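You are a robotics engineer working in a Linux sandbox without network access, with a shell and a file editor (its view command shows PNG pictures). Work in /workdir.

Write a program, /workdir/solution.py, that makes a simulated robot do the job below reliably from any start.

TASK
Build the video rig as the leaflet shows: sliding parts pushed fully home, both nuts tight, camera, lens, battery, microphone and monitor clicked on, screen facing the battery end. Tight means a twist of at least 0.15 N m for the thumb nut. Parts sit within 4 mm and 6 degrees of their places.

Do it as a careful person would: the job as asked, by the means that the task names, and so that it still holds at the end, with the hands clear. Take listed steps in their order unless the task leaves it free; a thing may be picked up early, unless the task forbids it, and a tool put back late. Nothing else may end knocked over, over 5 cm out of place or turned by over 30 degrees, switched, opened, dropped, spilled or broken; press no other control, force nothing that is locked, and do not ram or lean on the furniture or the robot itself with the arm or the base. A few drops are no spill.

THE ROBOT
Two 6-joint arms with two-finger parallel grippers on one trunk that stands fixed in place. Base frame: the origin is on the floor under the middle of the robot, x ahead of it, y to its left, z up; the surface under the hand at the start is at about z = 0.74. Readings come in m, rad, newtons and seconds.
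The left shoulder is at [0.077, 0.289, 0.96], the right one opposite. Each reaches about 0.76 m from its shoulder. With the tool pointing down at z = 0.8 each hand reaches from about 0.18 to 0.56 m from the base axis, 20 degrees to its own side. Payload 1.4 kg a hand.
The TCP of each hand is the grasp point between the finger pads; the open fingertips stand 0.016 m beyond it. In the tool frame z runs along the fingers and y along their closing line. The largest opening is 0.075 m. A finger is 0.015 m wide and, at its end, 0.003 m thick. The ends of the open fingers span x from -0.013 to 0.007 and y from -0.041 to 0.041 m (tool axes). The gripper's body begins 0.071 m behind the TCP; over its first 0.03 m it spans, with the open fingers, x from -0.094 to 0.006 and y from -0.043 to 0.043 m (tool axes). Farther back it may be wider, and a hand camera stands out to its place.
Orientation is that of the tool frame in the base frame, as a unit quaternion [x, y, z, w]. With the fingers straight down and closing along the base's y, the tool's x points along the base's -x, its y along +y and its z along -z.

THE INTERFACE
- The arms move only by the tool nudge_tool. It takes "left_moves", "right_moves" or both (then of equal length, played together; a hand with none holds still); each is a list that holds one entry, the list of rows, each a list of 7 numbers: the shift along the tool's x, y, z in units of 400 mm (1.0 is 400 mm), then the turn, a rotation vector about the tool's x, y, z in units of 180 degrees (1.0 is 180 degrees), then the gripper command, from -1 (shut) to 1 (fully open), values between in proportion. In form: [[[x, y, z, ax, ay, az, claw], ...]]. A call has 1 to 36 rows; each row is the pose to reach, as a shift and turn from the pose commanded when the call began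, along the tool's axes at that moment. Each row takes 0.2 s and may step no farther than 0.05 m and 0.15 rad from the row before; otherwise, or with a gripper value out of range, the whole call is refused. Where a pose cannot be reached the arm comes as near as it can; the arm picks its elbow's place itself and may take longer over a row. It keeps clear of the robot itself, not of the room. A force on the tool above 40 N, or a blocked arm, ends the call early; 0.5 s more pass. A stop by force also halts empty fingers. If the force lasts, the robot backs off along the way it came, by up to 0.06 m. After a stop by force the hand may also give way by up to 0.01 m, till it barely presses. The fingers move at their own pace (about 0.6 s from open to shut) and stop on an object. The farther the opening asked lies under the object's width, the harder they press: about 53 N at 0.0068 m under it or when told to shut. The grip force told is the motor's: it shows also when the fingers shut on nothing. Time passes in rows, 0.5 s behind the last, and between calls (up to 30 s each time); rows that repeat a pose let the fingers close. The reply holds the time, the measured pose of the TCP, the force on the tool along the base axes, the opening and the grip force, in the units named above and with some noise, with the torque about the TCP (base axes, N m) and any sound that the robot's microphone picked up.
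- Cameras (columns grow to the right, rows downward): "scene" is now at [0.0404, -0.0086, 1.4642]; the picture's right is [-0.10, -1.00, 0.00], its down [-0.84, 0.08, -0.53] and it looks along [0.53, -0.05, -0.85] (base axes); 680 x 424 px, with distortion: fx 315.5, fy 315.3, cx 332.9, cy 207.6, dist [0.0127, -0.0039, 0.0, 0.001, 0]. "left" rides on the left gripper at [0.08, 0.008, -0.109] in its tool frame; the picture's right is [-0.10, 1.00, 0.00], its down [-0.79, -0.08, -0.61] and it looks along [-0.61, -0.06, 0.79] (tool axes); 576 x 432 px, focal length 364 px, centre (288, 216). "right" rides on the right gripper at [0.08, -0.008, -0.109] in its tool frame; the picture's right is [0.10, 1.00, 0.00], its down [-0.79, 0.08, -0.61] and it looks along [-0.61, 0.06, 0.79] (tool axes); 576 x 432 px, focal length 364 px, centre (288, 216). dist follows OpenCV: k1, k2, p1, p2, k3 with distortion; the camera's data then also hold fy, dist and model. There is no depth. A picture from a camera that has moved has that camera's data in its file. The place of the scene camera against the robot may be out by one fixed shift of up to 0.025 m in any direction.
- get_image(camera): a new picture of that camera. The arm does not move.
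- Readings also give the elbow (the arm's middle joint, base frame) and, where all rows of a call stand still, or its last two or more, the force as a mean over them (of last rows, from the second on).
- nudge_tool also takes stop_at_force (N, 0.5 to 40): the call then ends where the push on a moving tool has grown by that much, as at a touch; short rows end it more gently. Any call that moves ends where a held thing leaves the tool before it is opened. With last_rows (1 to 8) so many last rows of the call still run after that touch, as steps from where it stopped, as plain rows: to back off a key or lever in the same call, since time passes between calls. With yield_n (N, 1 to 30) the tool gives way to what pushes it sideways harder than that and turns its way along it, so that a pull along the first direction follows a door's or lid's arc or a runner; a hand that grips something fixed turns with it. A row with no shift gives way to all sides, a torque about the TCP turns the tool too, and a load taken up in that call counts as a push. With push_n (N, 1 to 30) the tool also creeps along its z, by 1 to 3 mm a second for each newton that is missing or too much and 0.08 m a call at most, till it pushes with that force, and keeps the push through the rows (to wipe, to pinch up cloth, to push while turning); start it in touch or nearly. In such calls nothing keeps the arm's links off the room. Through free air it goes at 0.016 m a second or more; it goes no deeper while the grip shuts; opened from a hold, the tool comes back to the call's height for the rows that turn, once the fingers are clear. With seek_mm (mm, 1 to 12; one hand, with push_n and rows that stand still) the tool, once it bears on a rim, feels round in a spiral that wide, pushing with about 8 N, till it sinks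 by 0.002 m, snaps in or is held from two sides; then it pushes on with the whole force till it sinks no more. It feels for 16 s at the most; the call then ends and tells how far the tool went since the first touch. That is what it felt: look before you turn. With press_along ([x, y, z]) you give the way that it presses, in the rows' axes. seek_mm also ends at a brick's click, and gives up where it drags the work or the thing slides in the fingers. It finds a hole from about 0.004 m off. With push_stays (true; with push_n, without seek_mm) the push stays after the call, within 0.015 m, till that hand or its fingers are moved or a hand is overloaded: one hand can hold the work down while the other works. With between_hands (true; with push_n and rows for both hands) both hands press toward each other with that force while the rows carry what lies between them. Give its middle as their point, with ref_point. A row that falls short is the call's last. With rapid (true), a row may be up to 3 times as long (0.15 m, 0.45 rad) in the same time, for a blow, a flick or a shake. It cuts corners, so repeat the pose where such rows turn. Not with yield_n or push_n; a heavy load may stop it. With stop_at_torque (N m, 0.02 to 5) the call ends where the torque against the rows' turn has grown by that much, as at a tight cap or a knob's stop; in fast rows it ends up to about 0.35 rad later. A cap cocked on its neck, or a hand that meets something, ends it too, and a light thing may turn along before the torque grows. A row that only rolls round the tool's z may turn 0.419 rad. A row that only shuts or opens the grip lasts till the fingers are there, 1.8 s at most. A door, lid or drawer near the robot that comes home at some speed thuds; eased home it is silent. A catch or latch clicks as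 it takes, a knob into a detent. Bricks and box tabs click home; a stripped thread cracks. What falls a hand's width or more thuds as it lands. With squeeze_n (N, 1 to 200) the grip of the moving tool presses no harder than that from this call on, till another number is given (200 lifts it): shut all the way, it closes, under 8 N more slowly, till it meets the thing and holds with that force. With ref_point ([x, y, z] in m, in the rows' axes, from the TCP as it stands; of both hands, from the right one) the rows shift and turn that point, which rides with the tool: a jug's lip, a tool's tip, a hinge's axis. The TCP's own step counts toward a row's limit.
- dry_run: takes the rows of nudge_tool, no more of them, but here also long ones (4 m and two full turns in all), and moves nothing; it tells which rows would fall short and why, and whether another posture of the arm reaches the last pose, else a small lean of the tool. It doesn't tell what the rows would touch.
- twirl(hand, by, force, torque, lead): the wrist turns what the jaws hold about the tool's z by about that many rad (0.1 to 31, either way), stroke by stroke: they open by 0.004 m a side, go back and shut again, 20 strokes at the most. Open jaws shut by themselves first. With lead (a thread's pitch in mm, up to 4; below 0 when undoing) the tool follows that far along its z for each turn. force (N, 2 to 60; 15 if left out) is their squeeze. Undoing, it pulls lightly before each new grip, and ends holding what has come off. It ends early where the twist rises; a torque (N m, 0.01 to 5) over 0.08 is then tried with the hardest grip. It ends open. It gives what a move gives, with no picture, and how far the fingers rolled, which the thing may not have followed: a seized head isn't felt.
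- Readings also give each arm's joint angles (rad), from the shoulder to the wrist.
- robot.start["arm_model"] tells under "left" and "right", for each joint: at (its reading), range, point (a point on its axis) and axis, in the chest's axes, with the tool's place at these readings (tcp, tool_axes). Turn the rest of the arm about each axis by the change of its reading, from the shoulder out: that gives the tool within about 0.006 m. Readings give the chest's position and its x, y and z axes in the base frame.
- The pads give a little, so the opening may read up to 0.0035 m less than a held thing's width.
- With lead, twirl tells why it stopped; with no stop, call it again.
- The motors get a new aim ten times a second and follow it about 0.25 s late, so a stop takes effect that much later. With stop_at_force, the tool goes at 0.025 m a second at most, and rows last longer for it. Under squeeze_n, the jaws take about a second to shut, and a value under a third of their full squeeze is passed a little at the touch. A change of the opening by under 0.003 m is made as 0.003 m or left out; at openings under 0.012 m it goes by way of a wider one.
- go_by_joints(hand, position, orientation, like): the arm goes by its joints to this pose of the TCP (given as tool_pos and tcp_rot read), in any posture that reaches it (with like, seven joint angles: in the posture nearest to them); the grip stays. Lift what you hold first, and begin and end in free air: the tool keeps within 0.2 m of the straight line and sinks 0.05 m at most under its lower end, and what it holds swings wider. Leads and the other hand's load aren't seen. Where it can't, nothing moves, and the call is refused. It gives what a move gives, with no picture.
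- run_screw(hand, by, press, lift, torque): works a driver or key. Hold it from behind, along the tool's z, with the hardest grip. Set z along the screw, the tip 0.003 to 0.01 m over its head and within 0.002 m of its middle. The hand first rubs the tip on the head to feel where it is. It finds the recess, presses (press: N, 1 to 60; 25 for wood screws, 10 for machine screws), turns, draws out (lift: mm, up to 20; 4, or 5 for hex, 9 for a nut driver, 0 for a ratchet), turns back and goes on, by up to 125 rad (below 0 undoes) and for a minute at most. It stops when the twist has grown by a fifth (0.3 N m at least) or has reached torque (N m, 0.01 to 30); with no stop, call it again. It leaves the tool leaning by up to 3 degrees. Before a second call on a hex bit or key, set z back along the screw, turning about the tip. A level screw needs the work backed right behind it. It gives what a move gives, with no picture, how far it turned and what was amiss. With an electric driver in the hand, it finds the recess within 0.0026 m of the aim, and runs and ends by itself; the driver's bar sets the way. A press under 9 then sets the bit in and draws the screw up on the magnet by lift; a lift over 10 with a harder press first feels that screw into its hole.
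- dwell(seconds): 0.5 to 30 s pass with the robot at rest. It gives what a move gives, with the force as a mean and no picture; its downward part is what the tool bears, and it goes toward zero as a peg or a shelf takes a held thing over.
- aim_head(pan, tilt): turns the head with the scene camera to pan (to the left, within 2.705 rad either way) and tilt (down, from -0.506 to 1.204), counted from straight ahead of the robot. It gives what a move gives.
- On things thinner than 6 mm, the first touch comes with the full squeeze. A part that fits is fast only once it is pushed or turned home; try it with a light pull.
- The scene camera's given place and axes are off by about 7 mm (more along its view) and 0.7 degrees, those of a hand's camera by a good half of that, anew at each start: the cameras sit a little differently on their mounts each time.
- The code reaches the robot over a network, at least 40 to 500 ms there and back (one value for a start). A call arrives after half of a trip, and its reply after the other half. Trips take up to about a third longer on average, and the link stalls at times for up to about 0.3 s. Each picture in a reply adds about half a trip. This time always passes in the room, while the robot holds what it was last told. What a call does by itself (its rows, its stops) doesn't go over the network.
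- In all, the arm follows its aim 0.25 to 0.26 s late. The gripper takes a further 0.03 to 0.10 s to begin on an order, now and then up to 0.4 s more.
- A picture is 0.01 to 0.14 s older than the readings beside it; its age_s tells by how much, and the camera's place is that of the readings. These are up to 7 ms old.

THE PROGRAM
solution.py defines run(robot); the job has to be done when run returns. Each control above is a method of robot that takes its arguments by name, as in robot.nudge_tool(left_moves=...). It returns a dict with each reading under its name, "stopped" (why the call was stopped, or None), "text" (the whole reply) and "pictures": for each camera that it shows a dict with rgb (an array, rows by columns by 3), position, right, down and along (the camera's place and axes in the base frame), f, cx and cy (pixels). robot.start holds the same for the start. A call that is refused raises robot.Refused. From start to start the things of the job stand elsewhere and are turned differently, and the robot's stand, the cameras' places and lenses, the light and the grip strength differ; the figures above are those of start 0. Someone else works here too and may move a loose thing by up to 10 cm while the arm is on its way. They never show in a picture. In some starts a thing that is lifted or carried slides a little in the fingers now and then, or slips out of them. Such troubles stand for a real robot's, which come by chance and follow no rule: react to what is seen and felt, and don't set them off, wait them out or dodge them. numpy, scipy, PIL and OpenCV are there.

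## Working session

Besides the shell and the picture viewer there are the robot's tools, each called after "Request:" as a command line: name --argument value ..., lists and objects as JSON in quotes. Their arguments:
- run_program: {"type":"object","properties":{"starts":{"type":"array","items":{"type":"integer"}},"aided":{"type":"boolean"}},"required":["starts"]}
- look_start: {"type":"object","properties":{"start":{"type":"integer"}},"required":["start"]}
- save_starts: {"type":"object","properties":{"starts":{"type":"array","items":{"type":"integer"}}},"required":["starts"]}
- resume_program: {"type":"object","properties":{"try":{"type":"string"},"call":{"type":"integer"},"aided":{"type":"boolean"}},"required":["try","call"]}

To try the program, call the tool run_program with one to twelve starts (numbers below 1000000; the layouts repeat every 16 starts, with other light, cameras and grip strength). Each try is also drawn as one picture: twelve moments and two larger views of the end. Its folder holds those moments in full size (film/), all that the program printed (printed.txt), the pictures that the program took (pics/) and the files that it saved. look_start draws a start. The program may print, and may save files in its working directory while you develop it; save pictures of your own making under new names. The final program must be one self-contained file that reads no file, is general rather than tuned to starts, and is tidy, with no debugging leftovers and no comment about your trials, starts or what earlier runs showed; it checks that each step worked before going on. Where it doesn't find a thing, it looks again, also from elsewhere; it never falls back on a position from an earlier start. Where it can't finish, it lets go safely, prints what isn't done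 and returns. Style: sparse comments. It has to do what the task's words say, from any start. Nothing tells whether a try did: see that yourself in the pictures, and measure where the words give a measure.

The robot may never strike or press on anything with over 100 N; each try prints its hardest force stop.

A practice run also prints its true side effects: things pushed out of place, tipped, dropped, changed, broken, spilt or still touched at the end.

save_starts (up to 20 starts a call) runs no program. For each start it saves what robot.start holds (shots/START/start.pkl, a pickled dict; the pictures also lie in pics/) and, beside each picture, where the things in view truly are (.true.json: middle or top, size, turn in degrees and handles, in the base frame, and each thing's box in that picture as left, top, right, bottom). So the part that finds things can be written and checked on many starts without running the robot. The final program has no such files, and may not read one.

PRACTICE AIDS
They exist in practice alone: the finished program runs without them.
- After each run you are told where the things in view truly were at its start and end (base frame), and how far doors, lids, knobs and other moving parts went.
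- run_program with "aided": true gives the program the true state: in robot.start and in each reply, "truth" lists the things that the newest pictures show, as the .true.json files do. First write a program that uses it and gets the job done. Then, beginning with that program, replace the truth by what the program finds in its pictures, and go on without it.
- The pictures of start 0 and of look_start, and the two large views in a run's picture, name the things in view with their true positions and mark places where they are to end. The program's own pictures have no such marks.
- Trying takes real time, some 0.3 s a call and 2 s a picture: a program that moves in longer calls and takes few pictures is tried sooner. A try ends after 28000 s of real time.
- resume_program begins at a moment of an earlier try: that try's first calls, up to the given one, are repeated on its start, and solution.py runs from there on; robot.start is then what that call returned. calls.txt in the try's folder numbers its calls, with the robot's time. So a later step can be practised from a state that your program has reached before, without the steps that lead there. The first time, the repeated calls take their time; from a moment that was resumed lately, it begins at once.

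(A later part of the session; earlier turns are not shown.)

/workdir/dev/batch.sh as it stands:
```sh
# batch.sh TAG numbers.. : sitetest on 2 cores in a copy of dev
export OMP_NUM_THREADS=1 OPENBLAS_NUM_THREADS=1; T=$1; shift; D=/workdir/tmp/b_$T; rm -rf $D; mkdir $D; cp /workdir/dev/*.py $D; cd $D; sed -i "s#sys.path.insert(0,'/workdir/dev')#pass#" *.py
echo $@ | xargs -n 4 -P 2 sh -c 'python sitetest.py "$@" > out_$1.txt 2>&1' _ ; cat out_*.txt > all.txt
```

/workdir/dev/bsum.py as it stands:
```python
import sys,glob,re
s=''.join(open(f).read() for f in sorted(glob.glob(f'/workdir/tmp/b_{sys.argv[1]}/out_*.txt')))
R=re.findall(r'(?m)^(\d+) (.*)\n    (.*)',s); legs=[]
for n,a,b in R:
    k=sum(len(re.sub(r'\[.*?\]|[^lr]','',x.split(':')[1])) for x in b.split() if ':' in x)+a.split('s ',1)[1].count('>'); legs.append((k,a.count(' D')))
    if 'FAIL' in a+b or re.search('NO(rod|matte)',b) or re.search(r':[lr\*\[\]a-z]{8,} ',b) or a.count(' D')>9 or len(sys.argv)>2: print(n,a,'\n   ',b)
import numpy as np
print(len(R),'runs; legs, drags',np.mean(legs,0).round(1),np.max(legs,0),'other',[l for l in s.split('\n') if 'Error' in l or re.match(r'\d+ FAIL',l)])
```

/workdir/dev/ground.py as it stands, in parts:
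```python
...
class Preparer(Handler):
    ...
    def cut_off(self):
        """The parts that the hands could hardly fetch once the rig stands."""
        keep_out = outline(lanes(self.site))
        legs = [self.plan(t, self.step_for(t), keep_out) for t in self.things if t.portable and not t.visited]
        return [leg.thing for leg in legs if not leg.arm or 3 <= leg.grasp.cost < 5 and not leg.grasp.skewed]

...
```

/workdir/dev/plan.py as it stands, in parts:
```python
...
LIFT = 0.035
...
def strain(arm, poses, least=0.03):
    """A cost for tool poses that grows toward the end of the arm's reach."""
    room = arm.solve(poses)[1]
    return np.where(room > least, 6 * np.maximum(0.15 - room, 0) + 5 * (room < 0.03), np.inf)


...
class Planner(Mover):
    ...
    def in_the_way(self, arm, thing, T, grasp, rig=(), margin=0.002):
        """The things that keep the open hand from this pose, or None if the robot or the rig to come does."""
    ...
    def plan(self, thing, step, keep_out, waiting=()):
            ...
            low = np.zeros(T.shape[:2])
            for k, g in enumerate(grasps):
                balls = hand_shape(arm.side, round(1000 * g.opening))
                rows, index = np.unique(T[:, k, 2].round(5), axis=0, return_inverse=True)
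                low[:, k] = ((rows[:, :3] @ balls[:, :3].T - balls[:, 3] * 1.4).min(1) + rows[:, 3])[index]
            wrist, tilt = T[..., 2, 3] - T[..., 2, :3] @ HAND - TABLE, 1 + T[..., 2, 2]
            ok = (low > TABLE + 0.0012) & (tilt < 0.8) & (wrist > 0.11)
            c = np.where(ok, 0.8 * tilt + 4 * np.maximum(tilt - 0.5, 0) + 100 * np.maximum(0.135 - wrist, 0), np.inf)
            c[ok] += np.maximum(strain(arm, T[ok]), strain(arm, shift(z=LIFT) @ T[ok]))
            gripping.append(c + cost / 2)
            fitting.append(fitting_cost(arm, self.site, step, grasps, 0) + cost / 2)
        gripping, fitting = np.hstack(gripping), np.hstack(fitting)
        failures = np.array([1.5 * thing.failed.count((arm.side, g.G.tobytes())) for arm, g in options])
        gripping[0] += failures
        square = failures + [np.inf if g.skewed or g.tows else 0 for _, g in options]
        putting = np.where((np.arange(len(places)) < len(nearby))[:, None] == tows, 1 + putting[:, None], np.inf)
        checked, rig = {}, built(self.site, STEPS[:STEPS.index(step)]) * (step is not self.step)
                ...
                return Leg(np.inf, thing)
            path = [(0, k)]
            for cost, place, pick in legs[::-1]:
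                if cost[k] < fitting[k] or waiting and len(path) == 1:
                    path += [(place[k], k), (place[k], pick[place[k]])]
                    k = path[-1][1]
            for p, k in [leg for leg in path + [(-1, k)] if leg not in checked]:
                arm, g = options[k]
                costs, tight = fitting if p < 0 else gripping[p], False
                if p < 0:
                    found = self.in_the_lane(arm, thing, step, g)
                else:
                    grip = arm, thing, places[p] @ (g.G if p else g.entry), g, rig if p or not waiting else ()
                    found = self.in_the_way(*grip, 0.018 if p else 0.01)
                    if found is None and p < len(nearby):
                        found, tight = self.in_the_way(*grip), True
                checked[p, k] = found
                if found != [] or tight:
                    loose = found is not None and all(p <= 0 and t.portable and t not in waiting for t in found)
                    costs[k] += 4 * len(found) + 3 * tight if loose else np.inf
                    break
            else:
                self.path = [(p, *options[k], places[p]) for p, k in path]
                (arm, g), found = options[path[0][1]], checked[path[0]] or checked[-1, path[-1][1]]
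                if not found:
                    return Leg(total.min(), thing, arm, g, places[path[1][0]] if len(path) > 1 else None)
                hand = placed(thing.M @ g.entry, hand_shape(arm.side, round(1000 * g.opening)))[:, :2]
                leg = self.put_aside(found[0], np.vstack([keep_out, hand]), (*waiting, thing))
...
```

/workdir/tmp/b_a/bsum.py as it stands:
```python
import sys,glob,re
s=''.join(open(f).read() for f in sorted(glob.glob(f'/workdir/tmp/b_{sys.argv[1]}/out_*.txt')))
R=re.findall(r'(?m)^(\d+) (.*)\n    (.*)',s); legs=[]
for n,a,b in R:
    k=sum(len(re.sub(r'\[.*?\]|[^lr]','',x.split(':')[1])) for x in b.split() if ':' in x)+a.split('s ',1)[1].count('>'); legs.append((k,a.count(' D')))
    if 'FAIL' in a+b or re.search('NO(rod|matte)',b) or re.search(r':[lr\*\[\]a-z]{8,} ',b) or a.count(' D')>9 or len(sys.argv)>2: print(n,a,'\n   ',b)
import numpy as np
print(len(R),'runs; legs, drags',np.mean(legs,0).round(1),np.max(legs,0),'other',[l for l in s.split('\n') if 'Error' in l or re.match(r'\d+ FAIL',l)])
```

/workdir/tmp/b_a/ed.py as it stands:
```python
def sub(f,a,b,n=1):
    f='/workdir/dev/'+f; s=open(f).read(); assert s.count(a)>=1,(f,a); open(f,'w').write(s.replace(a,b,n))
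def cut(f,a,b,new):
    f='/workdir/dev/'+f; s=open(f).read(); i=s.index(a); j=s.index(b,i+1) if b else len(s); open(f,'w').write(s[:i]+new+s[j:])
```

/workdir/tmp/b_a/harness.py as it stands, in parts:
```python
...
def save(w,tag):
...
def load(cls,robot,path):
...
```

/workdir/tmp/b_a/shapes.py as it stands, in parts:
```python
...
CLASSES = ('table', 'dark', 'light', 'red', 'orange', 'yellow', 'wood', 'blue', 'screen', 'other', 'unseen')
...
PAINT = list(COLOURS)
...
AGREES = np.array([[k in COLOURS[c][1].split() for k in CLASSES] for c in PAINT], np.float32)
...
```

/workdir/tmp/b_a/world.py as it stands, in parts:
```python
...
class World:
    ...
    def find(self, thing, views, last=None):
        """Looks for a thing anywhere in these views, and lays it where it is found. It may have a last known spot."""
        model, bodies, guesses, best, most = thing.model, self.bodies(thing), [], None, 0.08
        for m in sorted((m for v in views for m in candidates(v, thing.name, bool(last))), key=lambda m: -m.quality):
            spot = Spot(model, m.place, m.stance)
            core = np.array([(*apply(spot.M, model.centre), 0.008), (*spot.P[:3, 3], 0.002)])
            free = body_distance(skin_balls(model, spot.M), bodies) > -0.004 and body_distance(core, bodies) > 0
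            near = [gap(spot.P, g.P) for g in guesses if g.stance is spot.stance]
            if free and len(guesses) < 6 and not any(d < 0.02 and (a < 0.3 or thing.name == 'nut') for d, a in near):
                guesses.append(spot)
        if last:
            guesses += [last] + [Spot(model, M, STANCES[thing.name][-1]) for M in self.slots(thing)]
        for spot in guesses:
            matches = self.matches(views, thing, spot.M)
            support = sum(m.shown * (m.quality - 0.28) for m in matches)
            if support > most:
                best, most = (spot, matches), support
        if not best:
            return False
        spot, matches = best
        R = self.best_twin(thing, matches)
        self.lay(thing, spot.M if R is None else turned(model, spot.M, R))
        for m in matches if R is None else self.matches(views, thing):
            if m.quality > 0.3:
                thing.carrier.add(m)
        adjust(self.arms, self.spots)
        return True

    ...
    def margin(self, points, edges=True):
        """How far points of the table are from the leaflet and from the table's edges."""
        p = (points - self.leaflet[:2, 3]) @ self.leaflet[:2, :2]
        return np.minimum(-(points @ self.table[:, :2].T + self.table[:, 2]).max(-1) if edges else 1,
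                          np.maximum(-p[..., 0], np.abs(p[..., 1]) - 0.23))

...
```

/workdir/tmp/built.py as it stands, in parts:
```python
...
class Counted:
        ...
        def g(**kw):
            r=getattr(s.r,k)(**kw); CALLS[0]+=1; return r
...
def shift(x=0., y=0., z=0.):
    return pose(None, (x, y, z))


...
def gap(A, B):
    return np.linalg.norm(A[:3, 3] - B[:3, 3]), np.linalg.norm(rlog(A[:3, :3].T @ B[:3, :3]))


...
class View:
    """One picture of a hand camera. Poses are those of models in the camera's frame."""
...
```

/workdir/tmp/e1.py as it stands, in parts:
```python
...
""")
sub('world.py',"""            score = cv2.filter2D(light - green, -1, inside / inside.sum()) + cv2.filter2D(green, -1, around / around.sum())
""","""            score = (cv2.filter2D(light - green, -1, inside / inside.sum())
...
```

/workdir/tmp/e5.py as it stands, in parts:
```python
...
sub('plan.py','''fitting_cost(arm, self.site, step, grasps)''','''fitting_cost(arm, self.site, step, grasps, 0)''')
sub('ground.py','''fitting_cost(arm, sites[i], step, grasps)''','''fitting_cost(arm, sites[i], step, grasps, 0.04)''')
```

View /workdir/tmp/m.png

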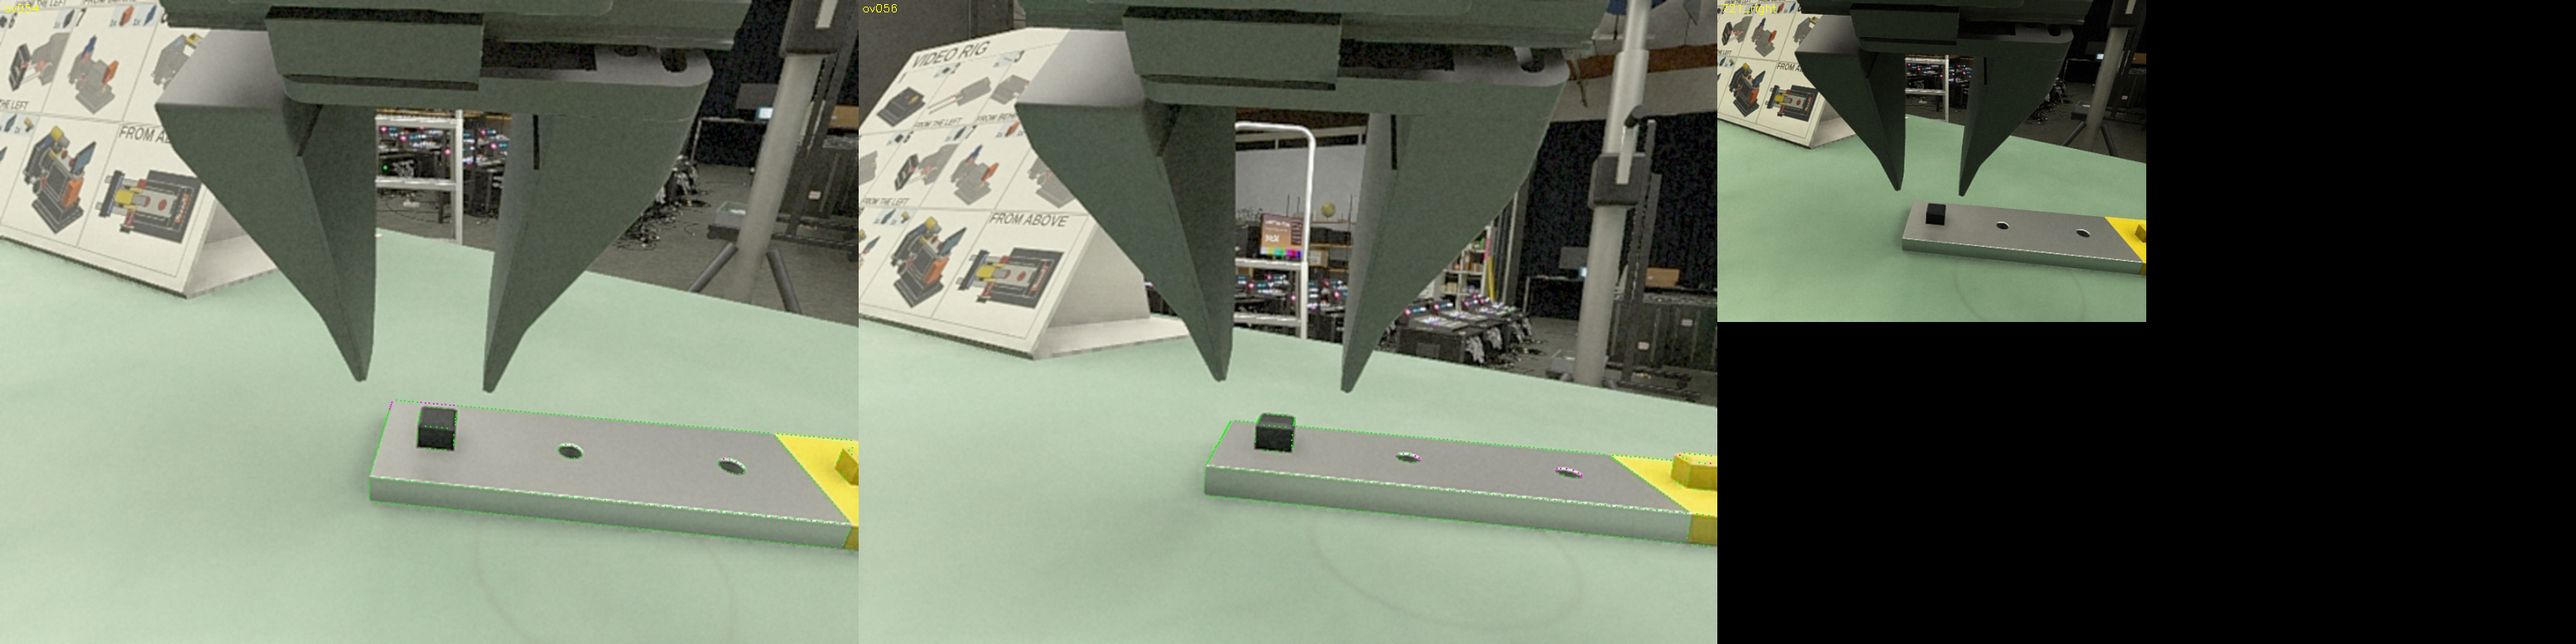

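```bash
cd /workdir/dev; sed -n 130,202p vision.py; sed -n 1,20p shapes.py; grep -n "def agreement" -A24 detect.py; sed -n 655,664p ../runs/045_start98/calls.txt | cut -c1-100; grep -n get_image ../runs/045_start98/calls.txt | awk -F: '$1>680 && $1<790' | cut -c1-60 | tr '\n' ';'
```

```text
class View:
    """One picture of a hand camera. Poses are those of models in the camera's frame."""

    def __init__(self, picture, blocked=None):
        self.rgb = np.ascontiguousarray(picture['rgb'])
        self.f, self.c = picture['f'], np.array([picture['cx'] - 0.5, picture['cy'] - 0.5])
        self.h, self.w = self.rgb.shape[:2]
        self.blocked = np.full((self.h, self.w), np.inf, np.float32) if blocked is None else blocked
        self.up = np.array([picture[k][2] for k in ('right', 'down', 'along')])
        self.soft = cv2.GaussianBlur(self.rgb.astype(np.float32), (0, 0), 0.7)
        px = cv2.resize(self.soft, None, fx=0.25, fy=0.25, interpolation=cv2.INTER_AREA).reshape(-1, 3)
        rg, bg = px[:, 0] / (px[:, 1] + 1), px[:, 2] / (px[:, 1] + 1)
        green = px[(rg > 0.55) & (rg < 0.97) & (bg > 0.55) & (bg < 0.97) & (rg + bg < 1.76) & (px[:, 1] > 90)]
        self.gain = np.median(green, 0) / RGB[0] if len(green) > 150 else np.ones(3)

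    def project(self, p):
        return p[..., :2] / p[..., 2:] * self.f + self.c

    def directions(self, P, tangent):
        """Pixels of these edge points, their tangents and normals in the picture, and their foreshortening."""
        uv = self.project(P)
        T = self.project(P + 1e-3 * tangent) - uv
        length = np.linalg.norm(T, axis=1) + 1e-9
        T /= length[:, None]
        return uv, T, T[:, ::-1] * [1, -1], length * P[:, 2] / self.f * 1e3

    def rays(self, uv):
        return np.column_stack([(uv - self.c) / self.f, np.ones(len(uv))])

    def sample(self, image, uv):
        uv = uv.astype(np.float32)
        if uv.ndim == 2:
            return self.sample(image, uv[:, None])[:, 0]
        return cv2.remap(image, uv[..., 0], uv[..., 1], cv2.INTER_LINEAR, borderMode=cv2.BORDER_REPLICATE)

    def inside(self, uv, margin=2):
        return np.all((uv > margin) & (uv < np.array([self.w, self.h]) - 1 - margin), axis=-1)

    def block_depth(self, uv):
        ij = np.clip(np.rint(uv).astype(int), 0, [self.w - 1, self.h - 1])
        return self.blocked[ij[..., 1], ij[..., 0]]

    def cast(self, uv, bodies):
        """Depth, body, solid, normal, paint and expected colour at these pixels."""
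        depth, body, solid, normal, paint = cast_rays(self.rays(uv), bodies)
        normal[body < 0] = self.up
        colour = RGB[paint] * self.gain * np.clip(0.55 + 0.45 * normal @ self.up, 0.4, 1)[:, None]
        return depth, body, solid, normal, paint, colour

    def classes(self):
        c = np.log(self.soft / self.gain + 8)
        light, r, b = c[..., 1], c[..., 0] - c[..., 1], c[..., 2] - c[..., 1]
        neutral = (np.abs(r + 0.1) < 0.26) & (np.abs(b + 0.12) < 0.2)
        # A channel at the top of its range is brighter than it shows.
        full_r, full_g, full_b = np.moveaxis(self.soft > 246, -1, 0)
        rules = {'unseen': self.blocked < 1, 'red': r > 0.72, 'orange': (r > 0.23 - 0.1 * full_r) & (b < -0.25),
                 'yellow': (b < -0.65) & (light > 4.6), 'blue': (b > 0.26) | full_b & (r < -0.38),
                 'screen': (b > 0.02) & (r < -0.12),
                 'table': (np.hypot(r + 0.2, b + 0.21) < 0.09 + 0.07 * (full_g & ~full_r)) & (light > 4.5),
                 'wood': ((r > 0) | full_r) & (b < -0.2 + 0.05 * full_g) & (light > 4.2),
                 'dark': neutral & (light < 5.05), 'light': neutral}
        red, table = (cv2.dilate(rules[k].astype(np.uint8), np.ones((5, 5), np.uint8)) > 0 for k in ('red', 'table'))
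        classes = np.select(list(rules.values()), [CLASSES.index(k) for k in rules], CLASSES.index('other'))
        classes[red & table & ~rules['red'] & ~rules['unseen']] = 0
        return classes.astype(np.uint8)

    def class_at(self, uv):
        ij = np.clip(np.rint(uv).astype(int), 0, [self.w - 1, self.h - 1])
        return np.where(self.inside(uv, -0.5), self.classes[ij[..., 1], ij[..., 0]], len(CLASSES) - 1)


import numpy as np
from kin import *

CLASSES = ('table', 'dark', 'light', 'red', 'orange', 'yellow', 'wood', 'blue', 'screen', 'other', 'unseen')
# Each paint's colour when lit from above, and the classes that its pixels may fall in.
COLOURS = {
    'table': ((150, 185, 150), 'table'), 'black': ((66, 68, 66), 'dark'), 'dark': ((95, 98, 95), 'dark'),
    'grey': ((115, 118, 115), 'dark'), 'hole': ((25, 27, 25), 'dark'), 'glass': ((55, 80, 80), 'dark'),
    'steel': ((170, 178, 172), 'dark light'), 'white': ((245, 250, 246), 'light'),
    'brass': ((215, 195, 75), 'yellow wood orange'), 'yellow': ((250, 238, 78), 'yellow'),
    'red': ((225, 68, 50), 'red'), 'dark red': ((100, 20, 14), 'red orange dark'),
    'orange': ((255, 162, 88), 'orange'), 'blue': ((85, 135, 205), 'blue'), 'wood': ((212, 188, 128), 'wood'),
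    'screen': ((145, 192, 215), 'screen light'), 'tint': ((80, 95, 75), 'dark wood other'),
    'silver': ((235, 240, 236), 'light dark'), 'open': ((200, 240, 200), ' '.join(CLASSES))}
PAINT = list(COLOURS)
RGB = np.array([COLOURS[c][0] for c in PAINT], float)
AGREES = np.array([[k in COLOURS[c][1].split() for k in CLASSES] for c in PAINT], np.float32)
AGREES[:, -1] = 0.6


120:def agreement(view, model, M, others=()):
121-    """How much of a part shows at pose M, how well its colours agree, and how much of its rim is as expected."""
122-    uv = patch_of(view, model, M)
123-    _, body, _, _, paint, _ = view.cast(uv, [(model, M), *others])
124-    whole = np.isfinite(cast_rays(view.rays(uv), [(model, M)])[0])
125-    seen = view.class_at(uv)
126-    good, shown = AGREES[paint, seen], seen < len(CLASSES) - 1
127-    inside, ring = shown & (body == 0), shown & rim(whole.reshape(44, 44)).ravel()
128-    return inside.sum() / max(whole.sum(), 1), good[inside].sum() / max(inside.sum(), 1), \
129-        good[ring].sum() / max(ring.sum(), 1)
130-
131-
132-def preference(view, model, A, B, others=()):
133-    """How much better the colours agree with pose B than with A, where the two differ in paint."""
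134-    uv = patch_of(view, model, A, 70)
135-    uv = uv[view.inside(uv)]
136-    if not len(uv):
137-        return 0.0
138-    a, b = (view.cast(uv, [(model, M), *others]) for M in (A, B))
139-    i = np.flatnonzero((a[1] == 0) & (b[1] == 0) & (a[4] != b[4]) & (view.block_depth(uv) > a[0]))
140-    if not len(i):
141-        return 0.0
142-    seen = np.log(view.sample(view.soft, uv[i]) + 8)
143-    off = [np.minimum(np.abs(seen - np.log(r[5][i] + 8)).mean(1), 0.8) for r in (a, b)]
144-    return np.sum(off[0] - off[1]) / np.sum(a[1] == 0)
655 1641.8 s nudge_tool
656 1643.4 s nudge_tool
657 1644.7 s nudge_tool
658 1647.1 s nudge_tool
659 1647.5 s get_image
660 1649.2 s go_by_joints
661 1656.4 s nudge_tool
662 1656.8 s get_image
663 1659.1 s nudge_tool
664 1662.1 s nudge_tool
682:682 1703.3 s get_image;685:685 1709.0 s get_image;687:687 1712.6 s get_image;689:689 1718.3 s get_image;692:692 1726.5 s get_image;695:695 1732.9 s get_image;697:697 1739.8 s get_image;699:699 1743.8 s get_image;702:702 1751.4 s get_image;705:705 1756.8 s get_image;707:707 1760.7 s get_image;709:709 1765.0 s get_image;712:712 1775.5 s get_image;715:715 1783.0 s get_image;717:717 1787.0 s get_image;719:719 1790.1 s get_image;722:722 1800.3 s get_image;729:729 1816.3 s get_image;731:731 1821.8 s get_image;738:738 1833.9 s get_image;742:742 1847.3 s get_image;747:747 1858.1 s get_image;750:750 1870.3 s get_image;755:755 1881.3 s get_image;771:771 1917.6 s get_image;774:774 1928.8 s get_image;780:780 1941.6 s get_image;783:783 1953.7 s get_image;789:789 1966.7 s get_image;
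```

```bash
cd /workdir/dev; cat pic.py; cat > ../tmp/g2.py <<'E'
import sys; sys.path.insert(0,'/workdir/dev')
from world import *
import json,glob
from PIL import Image
fs=sorted(glob.glob('/workdir/runs/045_start98/pics/*_right.png'),key=lambda f:int(f.split('/')[-1].split('_')[0]))
ims=[]
PAL=np.array([(0,160,0),(40,40,40),(230,230,230),(255,0,0),(255,140,0),(255,255,0),(170,120,60),(0,0,255),(120,200,255),(255,0,255),(0,0,0)],np.uint8)
for f in fs:
    n=int(f.split('/')[-1].split('_')[0])
    if n in (690,721,731,741):
        p=json.load(open(f[:-4]+'.json')); p['rgb']=np.array(Image.open(f).convert('RGB'))
        if 'f' not in p: print(p.keys())
        v=View(p); c=np.log(v.soft/v.gain+8)
        print(n,v.gain.round(2), v.soft[130,200], (c[130,200]-c[130,200,1]).round(2),c[130,200,1].round(2))
        ims.append(np.vstack([p['rgb'],PAL[v.classes]])[::-1,::-1])
Image.fromarray(np.hstack(ims)).resize((1536,576)).save('/workdir/tmp/m.png')
E
python ../tmp/g2.py
```

```text
import sys,glob,re
def pics(run):
    d=glob.glob(f'/workdir/runs/{run}')[0]
    calls=[int(l.split()[0]) for l in open(d+'/calls.txt') if 'get_image' in l]
    P=sorted((p for p in glob.glob(d+'/pics/*.png') if '/000_' not in p),key=lambda p:int(re.findall(r'(\d+)_\w+.png',p)[0]))
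    return dict(zip(calls,P))
if __name__=='__main__':
    P=pics(sys.argv[1]); print(*[P[min(P,key=lambda k:abs(k-int(c)))] for c in sys.argv[2:]])
690 [0.95 0.92 0.88] [145.1445 173.6671 136.3403] [-0.2   0.   -0.19] 5.28
721 [0.9  0.88 0.84] [55.607525 57.4847   46.91958 ] [-0.05  0.   -0.14] 4.3
731 [0.88 0.86 0.82] [112.95052 115.7346  112.12123] [-0.05  0.    0.02] 4.96
741 [0.88 0.86 0.81] [110.60082 110.47385 100.5276 ] [-0.02  0.   -0.04] 4.92
```

View /workdir/tmp/m.png

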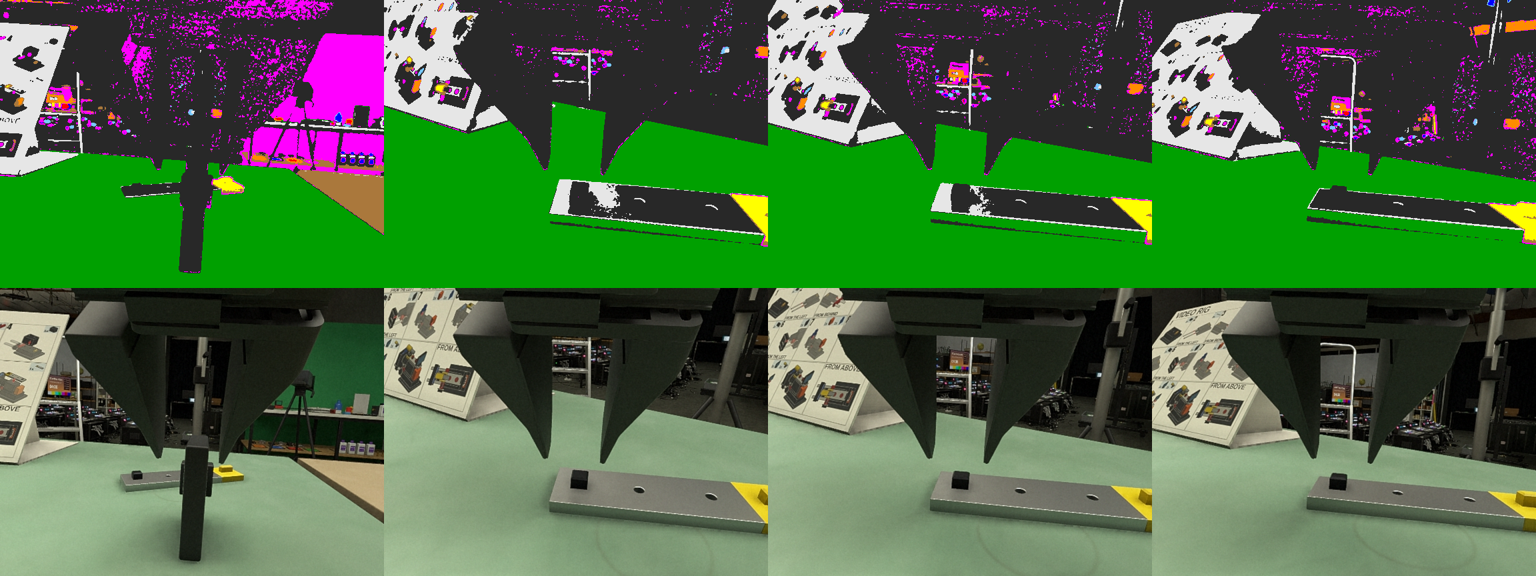

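```bash
cd /workdir/dev; grep -n "'white'\|'silver'" shapes.py models.py | cut -c1-200; grep -n AGREES *.py | cut -c1-160; cat survtest.py; cat build.py
```

```text
shapes.py:9:    'steel': ((170, 178, 172), 'dark light'), 'white': ((245, 250, 246), 'light'),
shapes.py:14:    'silver': ((235, 240, 236), 'light dark'), 'open': ((200, 240, 200), ' '.join(CLASSES))}
models.py:9:              cyl(1, (-59.6, -56.4), (0, 22.2), 46, 'white'), cyl(1, (-72, -59.6), (0, 22.2), 35, 'black', 1.5),
models.py:18:    'plate': [box((-48, 86), pm(22), (0, 8.7), 'white'), box((-86, -48), pm(22), (0, 8.7), 'yellow'),
models.py:23:               decal(0, -45, -1, (0, 40), 50, 'silver'), decal(0, -45.1, -1, (0, 40), 22.5, 'grey'),
models.py:25:    'lens': [cyl(0, (-73, -68), (0, 0), 47.5, 'black'), cyl(0, (-68, -64.5), (0, 0), 48, 'white'),
detect.py:100:            score = windows @ (AGREES[paints] * weights).reshape(YAWS, -1).T
detect.py:126:    good, shown = AGREES[paint, seen], seen < len(CLASSES) - 1
shapes.py:17:AGREES = np.array([[k in COLOURS[c][1].split() for k in CLASSES] for c in PAINT], np.float32)
shapes.py:18:AGREES[:, -1] = 0.6
import sys; sys.path.insert(0,'/workdir/dev')
from job import *
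from sdata import Fake,errors,NAMES,true_pose,pickle,glob,time,draw,sheet
import kin; kin.LOG.append(open('/dev/null','w')); cv2.setNumThreads(1)
ST=[32,33,34,35,36,37,38,7,40,41,42,43,44,45,14,47]
def shots(s):
    st,log,T=pickle.load(open(glob.glob(f'/workdir/runs/03[45]_start{s}/shots.pkl')[0],'rb'))
    U=[]
    for t in T:
        if t['name'] in NAMES and not any(u['name']==t['name'] and np.linalg.norm(np.subtract(u['centre'],t['centre']))<0.015 for u in U): U.append(t)
    return st,log,[true_pose(t) for t in U]
class S(Builder):
    def sweep(s,arm,poses):
        if not s.log: raise Trouble('no more')
        side,r=s.log.pop(0); s.n+=1; assert side==arm.side; return r
    def take_stock(s,v): s.views=v; return super().take_stock(v)
def run1(s):
    st,log,T=shots(s); w=S(Fake(st)); w.log=log; w.n=0
    try: w.survey()
    except Trouble as e: print(e,end=' ')
    return w,T
if __name__=='__main__':
  for s in [ST[int(a)] for a in sys.argv[1:]]:
    t0=time.time(); w,T=run1(s)
    pickle.dump((w.table,w.leaflet,[a.errors for a in w.arms]),open(f'/workdir/tmp/map{s%16}.pkl','wb'))
    E=[e for e in errors(w,T).replace('s :','sR:').replace('d r:','dR:').split() if '/' not in e or int(e.split(':')[1].split('/')[0])>11 or int(e.split('/')[1])>8]
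    print(s%16,w.n,round(time.time()-t0),*E,'| margin',round(1000*min(w.margin(t.centre[:2]) for t in w.things if t.carrier)) if w.table.any() else '',flush=True)
from ground import *

# Shifts of the aim across the way, and how wide the part is stirred there.
PECKS = np.array([(0, 0, 4), (0, 0, 8), (0, 4, 8), (0, -4, 8), (0, 0, 8), (4, 0, 8), (-4, 0, 8)]) / 1000


def vagueness(view, model, M, others, point):
    """The variances of a model's pose at a point that a view like this would leave."""
    e, info, A = Edges(view, model, M, others, 2, 300), np.linalg.inv(spread(0.003, 0.02)), adjoint(shift(*-point))
    if e.n >= 8:
        J = e.offsets(M)[1] / np.sqrt(1 + 0.4 * np.bincount(e.group)[e.group, None])
        info += J.T @ J
    return np.diag(A @ np.linalg.inv(info) @ A.T)


class Fitter(Preparer):
    """Looks at the rig, and gets a held part into its seat there."""

    def rig(self, *without):
        return rig_model(tuple(step for step in STEPS if step in self.done and step not in without))

    def beside_rig(self, view):
        return self.bodies(*(t for t in self.things if self.base in (t, t.carrier)), view=view)

    def find(self, thing, views, last=None):
        """With parts on it, the base is looked for as the rig, and only around its last spot."""
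        if thing is not self.base or not self.done:
            return super().find(thing, views, last)
        model, matches = self.rig(), []
        for view, (x, y, yaw) in itertools.product(views[-3:], RNG.normal(size=(30, 3)) * [0.04, 0.04, 0.2]):
            M = inv(view.pose) @ last.M @ pose(rz(yaw), (x, y, 0))
            matches.append(Match(view, model, M, doubt(view, model, M, 0.012, 0.1), self.bodies(view=view)))
        best = max(matches, key=lambda m: m.quality * min(m.shown, 0.6))
        if best.quality * min(best.shown, 0.6) > 0.16:
            self.lay(thing, best.place)
        return thing.known

    def vantage(self, arm, step, T):
        """A tool pose near T from which the rig shows well past the hand and its load."""
        thing = arm.held
        held, load, found = [(thing.model, inv(arm.mount) @ thing.offset)], skin_balls(thing.model, thing.offset), []
        for move in itertools.product((-0.12, -0.06, 0, 0.06, 0.12), (-0.1, -0.05, 0, 0.05, 0.1), (0.01, 0.05)):
            q, room = arm.solve(shift(*move) @ T)
            if room > 0.02 and self.clearance(arm, q, self.bodies(thing), load=load) > 0.012:
                M = inv(arm.at(q) @ arm.mount) @ self.base.M
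                variances = vagueness(arm.glance, self.rig(), M, held, step.mouth)
                found.append((variances @ [1, 1, 1, 0.01, 0.01, 0.01] + 5e-5 * np.dot(move, move), move))
        return shift(*min(found, default=(0, 0.01 * Z))[1]) @ T

    def overlook(self, thing, step):
        """Takes an empty hand to where it sees well how deep a part sits on the rig."""
        B, point, found = self.base.M, apply(thing.offset, thing.model.centre), []
        for arm in self.arms:
            poses = [pose(rexp(RNG.normal(size=3) * 0.25) @ rz(RNG.uniform(-PI, PI)) @ DOWN, thing.centre)
                     @ shift(*RNG.uniform((-0.07, -0.08, -0.2), (0.07, 0.08, -0.07))) for _ in range(150)]
            qs, room = arm.solve(poses)
            for q in qs[room > 0.06][:30]:
                if self.clearance(arm, q, self.bodies(), FULL) > 0.022:
                    M = inv(arm.at(q) @ arm.mount) @ B
                    rig, part = (self.rig(step), M), (thing.model, M @ thing.offset)
                    variances = (vagueness(arm.bare, *rig, [part], point)
                                 + vagueness(arm.bare, *part, [rig], thing.model.centre))
                    found.append((variances[:3] @ np.abs(step.way) * (1 + 0.5 * arm.parked), arm, q))
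        if not found:
            raise Trouble(f'no hand can look at the {step.name}')
        _, arm, q = min(found, key=lambda f: f[0])
        dbg('  overlook', arm.side, round(np.sqrt(_) * 1000, 2), len(found))
        arm.opening = 0
        self.travel(arm, arm.at(q), True)
        return arm

    def see_rig(self, view, model, parts=()):
        """The rig's match in this view, or None. The parts are on the rig, but not in its model."""
        M = inv(view.pose) @ self.base.M
        others, matches = [(t.model, M @ t.offset) for t in parts] + self.beside_rig(view), []
        for slide, spin in ((0.003, 0.025), (0.012, 0.1)):
            matches.append(Match(view, model, M, doubt(view, model, M, slide, spin), others))
            if matches[-1].score > 0.45:
                break
        match = max(matches, key=lambda m: m.score - 0.08 * matches.index(m))
        dbg('  rig', f'{match.score:.2f} {match.colours:.2f}', match.n, twist_between(M, match.M) * 1000, len(matches)); parts or shot(view, [(model, match.M)] + others)
        if match.score < 0.28 or match.colours < 0.5:
            return None
        if np.trace(match.cov[3:, 3:]) < 0.015 ** 2:
            self.lay(self.base, match.place)
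            self.base.carrier.add(match)
            adjust(self.arms, self.spots)
            self.site = self.base.M
        return match

    def see_host(self, view, step, B):
        """The rig's pose as the part that takes the new one shows it, given that it is close to B."""
        host, rest = (rig_model(tuple(s for s in self.done if (s.name == step.host) == k), (step.host == 'base') == k)
                      for k in (True, False))
        M, A = inv(view.pose) @ B, adjoint(shift(*step.mouth))
        others = [(rest, M)] * bool(rest) + self.beside_rig(view)
        fit = Fit(view, host, M, A @ spread(0.001, 0.004) @ A.T, others)
        dbg('  host', f'{fit.score:.2f}', fit.n, twist_between(M @ shift(*step.mouth), fit.M @ shift(*step.mouth)) * 1000); shot(view, [(host, fit.M)] + others)
        return view.pose @ fit.M

    def see_fitted(self, arm, thing, step):
        """Measures how deep a part sits on the rig. Returns the rig's pose as this hand sees it, or None."""
        view, model = arm.view(), self.rig(step)
        rig = self.see_rig(view, model, [thing])
        M = rig.M if rig else inv(view.pose) @ self.base.M
        A, way = adjoint(inv(thing.offset)), np.r_[step.way, 0, 0, 0] * (0.01 if step.depth > 0.03 else 0.005)
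        cov = rig.cov if rig else doubt(view, model, M, 0.003, 0.02)
        cov = A @ cov @ A.T + spread(0.0007, 0.008) + np.outer(way, way)
        part = Match(view, thing.model, M @ thing.offset, cov, [(model, M)] + self.beside_rig(view))
        twist = twist_between(M @ thing.offset, part.M)
        depth = self.depth(thing, step, self.base.M) + np.linalg.norm(way) * way @ np.linalg.solve(cov, twist)
        dbg('  fitted', step.name, f'{part.score:.2f} {part.colours:.2f} {part.shown:.2f} depth {depth * 1000:.1f} of {step.depth * 1000}', twist * 1000); shot(view, [(model, M), (thing.model, part.M)])
        if part.score * part.colours < 0.25:
            return None
        thing.ride(self.base, step.at(min(depth, step.depth + 0.002)))
        return part.place @ inv(thing.offset)

    def depth(self, thing, step, B):
        """How far the part's leading point is past the mouth of its seat."""
        return (apply(inv(B) @ thing.M, step.lead) - step.mouth) @ step.way

    def poise(self, arm, step, B, aside=np.zeros(3), within=0.0007):
        offset = arm.held.offset
        arm.settle(B @ shift(*aside) @ step.at(-0.005) @ inv(offset), within, apply(offset, step.lead))

    def push(self, arm, thing, step, B, depth, force, aside=np.zeros(3), rows=4, wiggle=0.5, stir=0.0):
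        """Aims the part at a depth with a force on top, stirs it so wide, and tells how deep it is then."""
        M, lead = B @ shift(*aside) @ step.at(depth) @ shift(*step.lead), thing.offset @ shift(*step.lead)
        axes, poses = np.array([Y, np.cross(step.way, Y), step.way]), []
        for k, p in enumerate(spiral(stir)):
            rock = np.linalg.norm(p) * np.array([2.5 * np.sin(1.7 * k), 2.5 * np.cos(1.7 * k), 5 * np.sin(1.25 * k)])
            poses.append(M @ pose(rexp(rock @ axes), p @ axes) @ inv(lead))
        # The filter holds the matte box home while it goes in.
        load = force * step.way + 4 * X * (step.name == 'filter' and force > 0 and depth > 0.01)
        arm.lean(M @ inv(lead), B[:3, :3] @ load, lead[:3, 3], rows, wiggle, poses)
        dbg('  push', round(depth * 1000, 1), force, (apply(inv(B) @ thing.M, step.lead) - step.mouth) * 1000, rlog((inv(B) @ thing.M)[:3, :3]) * 1000, arm.force @ B[:3, :3])
        return self.depth(thing, step, B) - FLEX * force

    def peck(self, arm, step, B, aside, stir):
        """Brings the part up to the mouth of its seat, pushes lightly, and tells how deep it gets."""
        arm.slide(B @ shift(*aside) @ step.at(0.002) @ inv(arm.held.offset), shake=True)
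        if stir:
            depth = np.clip(self.depth(arm.held, step, B), 0, 0.002)
            self.push(arm, arm.held, step, B, depth, 2.3, aside, 3, stir=stir)
        return self.push(arm, arm.held, step, B, 0.005, 3, aside, 6)

    def threads(self, arm, step, B):
        """Gives the nut a first turn, and tells whether it withstands a light pull then."""
        thing, B = arm.held, B @ shift(*(apply(inv(B) @ arm.held.M, step.lead) - step.mouth) * [1, 1, 0])
        arm.slide(B @ step.at(0.005) @ step.twist @ inv(thing.offset), 0.028)
        thing.offset = thing.offset @ inv(step.twist)
        before = self.push(arm, thing, step, B, 0.002, 1)
        if before - self.push(arm, thing, step, B, before - 0.002, -3) < 0.0012:
            return True
        thing.offset = thing.offset @ step.twist
        arm.slide(B @ step.at(-0.005) @ inv(thing.offset), 0.028)
        return False

    def enter(self, arm, step, anchor):
        thing = arm.held
        sight = unit(step.mouth - (step.at(0) @ inv(thing.offset) @ arm.mount)[:3, 3])
        hand = placed(step.at(0) @ inv(thing.offset), hand_shape(arm.side, round(1000 * arm.width)))
        side = max(pm(unit(np.cross(step.way, sight))),
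                   key=lambda s: body_distance(hand, [(self.rig(), shift(*-0.007 * s))]))
        rim = (X * np.sign(side[0] + 1e-9) if step.name == 'filter' else side) * (0.006 if step.name == 'nut' else 0.007)
        for attempt, (u, v, stir) in enumerate(PECKS):
            if attempt % 4 == 0:
                self.poise(arm, step, anchor, rim, 0.0012)
                view = arm.view()
                self.check_hold(arm, view)
                B = self.see_host(view, step, anchor)
                # A touch on the rim tells how far the picture misjudges the distance.
                likely, error = 3 * sight * (sight @ step.way) + step.way, self.peck(arm, step, B, rim, 0)
                B = B @ shift(*likely * np.clip(error, -0.004, 0.003) / (likely @ step.way))
                B = B @ shift(*step.way * min(error + 0.004, 0))
                self.push(arm, thing, step, B, -0.005, 0, rim, 3, 0)
            aside = u * side + v * np.cross(step.way, side)
            self.poise(arm, step, B, aside)
            depth = self.peck(arm, step, B, aside, stir)
            if 0.0008 < depth < step.caught:
                depth = self.push(arm, thing, step, B, 0.005, 6, rows=2, stir=0.004)
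            if depth > step.caught and (step.name != 'nut' or self.threads(arm, step, B)):
                return B
            self.push(arm, thing, step, B, -0.005, 0, aside, 3, 0)
        raise Trouble(f'the {step.name} does not go on')

    def drive(self, arm, thing, step, B, depth):
        """Slides the part on to this depth, harder and with some rocking where it lags. Tells how deep it gets."""
        reached, force, stuck = self.depth(thing, step, B), 2, False
        while reached < depth - 0.002 and force <= min(step.force, 12):
            aim, before = min(reached + 0.02, depth), reached
            reached = self.push(arm, thing, step, B, aim, force, rows=int((aim - reached) / 0.003) + 2,
                                stir=0.003 * (stuck and reached < depth - 0.005))
            stuck = reached < before + 0.003
            force += 2 * (stuck or reached < aim - 0.008)
        return reached

    def bring(self, arm, step):
        thing = arm.held
        thing.offset, arm.seat, arm.origin = (M @ inv(arm.grasp.turn) for M in (thing.offset, arm.seat, arm.origin))
        self.travel(arm, self.vantage(arm, step, self.base.M @ step.at(-0.012) @ inv(thing.offset)), True)
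        view = arm.view()
        self.check_hold(arm, view)
        rig = self.see_rig(view, self.rig())
        if not rig:
            raise Missing(self.base)
        hand = placed(step.at(step.held) @ inv(thing.offset), hand_shape(arm.side, round(1000 * arm.width)))
        if body_distance(hand, [(self.rig(), np.eye(4))]) < -0.0015:
            raise Trouble(f'the {step.name} has slid in the fingers')
        B = self.see_host(view, step, rig.place)
        self.travel(arm, B @ step.at(-0.012) @ inv(thing.offset))
        return B
```

```bash
cd /workdir/dev; export OMP_NUM_THREADS=1 OPENBLAS_NUM_THREADS=1; cp -r /workdir/dev /workdir/bak/dev048; mkdir -p ../tmp/maps; cp ../tmp/map*.pkl ../tmp/maps/
cat > ../tmp/e10.py <<'E'
import sys; sys.path.insert(0,'/workdir/dev')
from ed import sub
sub('shapes.py',"AGREES[:, -1] = 0.6\n","# Seen from low down, the white metal mirrors the dark room.\nAGREES[:, -1] = AGREES[PAINT.index('white'), CLASSES.index('dark')] = 0.6\n")
sub('plan.py',"""                costs, tight = fitting if p < 0 else gripping[p], False
""","""                costs, tight = fitting if p < 0 else gripping[p], 0
""")
sub('plan.py',"""                    if found is None and p < len(nearby):
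                        found, tight = self.in_the_way(*grip), True
""","""                    for margin, extra in ((0.002, 3), (-0.005, 9)):
                        if found is None and p < len(nearby):
                            found, tight = self.in_the_way(*grip, margin), extra
""")
sub('plan.py',"4 * len(found) + 3 * tight if","4 * len(found) + tight if")
sub('plan.py',"c[ok] += np.maximum(strain(arm, T[ok]), strain(arm, shift(z=LIFT) @ T[ok]))","c[ok] += np.maximum(strain(arm, T[ok], 0), strain(arm, shift(z=LIFT) @ T[ok], 0))")
sub('ground.py',"""        return [leg.thing for leg in legs if not leg.arm or 3 <= leg.grasp.cost < 5 and not leg.grasp.skewed]""","""        return [leg.thing for leg in legs if leg.cost > 9 or 3 <= leg.grasp.cost < 5 and not leg.grasp.skewed]""")
sub('world.py',"""            near = [gap(spot.P, g.P) for g in guesses if g.stance is spot.stance]
""","""            free = free and not (last and self.margin(spot.P[:2, 3]) < -0.015)
            near = [gap(spot.P, g.P) for g in guesses if g.stance is spot.stance]
""")
E
python ../tmp/e10.py; (python survtest.py 0 1 2 3 4 5 6 7 > ../tmp/s0.txt 2>&1 &  python survtest.py 8 9 10 11 12 13 14 15 > ../tmp/s1.txt 2>&1; wait); cat ../tmp/s0.txt ../tmp/s1.txt
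```

```text
0 2 40 | margin 47
1 2 46 mic:12/1 | margin 28
2 2 42 | margin 50
3 2 43 | margin 58
4 2 42 | margin 47
5 2 44 | margin 61
6 2 37 | margin 33
7 2 44 | margin 69
8 2 47 | margin 40
9 2 46 | margin 50
10 2 43 | margin 61
11 2 43 | margin 25
12 2 47 | margin 40
13 2 41 | margin 25
14 4 50 | margin 36
15 2 45 | margin 53
```

```bash
cd /workdir/dev; export OMP_NUM_THREADS=1 OPENBLAS_NUM_THREADS=1; cp ../tmp/maps/*.pkl ../tmp/; nohup bash batch.sh b 2004 2014 5014 4004 $(seq 5000 5013) 5015 $(seq 6000 6015) > /dev/null 2>&1 &
sleep 575; cd /workdir/dev; python bsum.py b
```

```text
6000 [[537, 90, -150], [438, -138, 18]] [inf]->[20.3] 23s >mic >mic >nut D D D D D D D D  
    rod:l0.1 rod:lr0.7 foc:lr0.2 cam:lllr0.0 len:lr0.0 mat:lr0.0 bat:rr0.0 fil:FAIL pla:rr0.2 nut:r0.0 nut:r0.0 mic:r0.1 mon:rrr0.6 NOrod r0.8 r3.3 NOmatte [19, 19]
26 runs; legs, drags [23.8  3.8] [27  8] other []
```

```bash
sleep 560; cd /workdir/dev; python bsum.py b
```

```text
6000 [[537, 90, -150], [438, -138, 18]] [inf]->[20.3] 23s >mic >mic >nut D D D D D D D D  
    rod:l0.1 rod:lr0.7 foc:lr0.2 cam:lllr0.0 len:lr0.0 mat:lr0.0 bat:rr0.0 fil:FAIL pla:rr0.2 nut:r0.0 nut:r0.0 mic:r0.1 mon:rrr0.6 NOrod r0.8 r3.3 NOmatte [19, 19]
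32 runs; legs, drags [23.7  3.8] [27  8] other []
```

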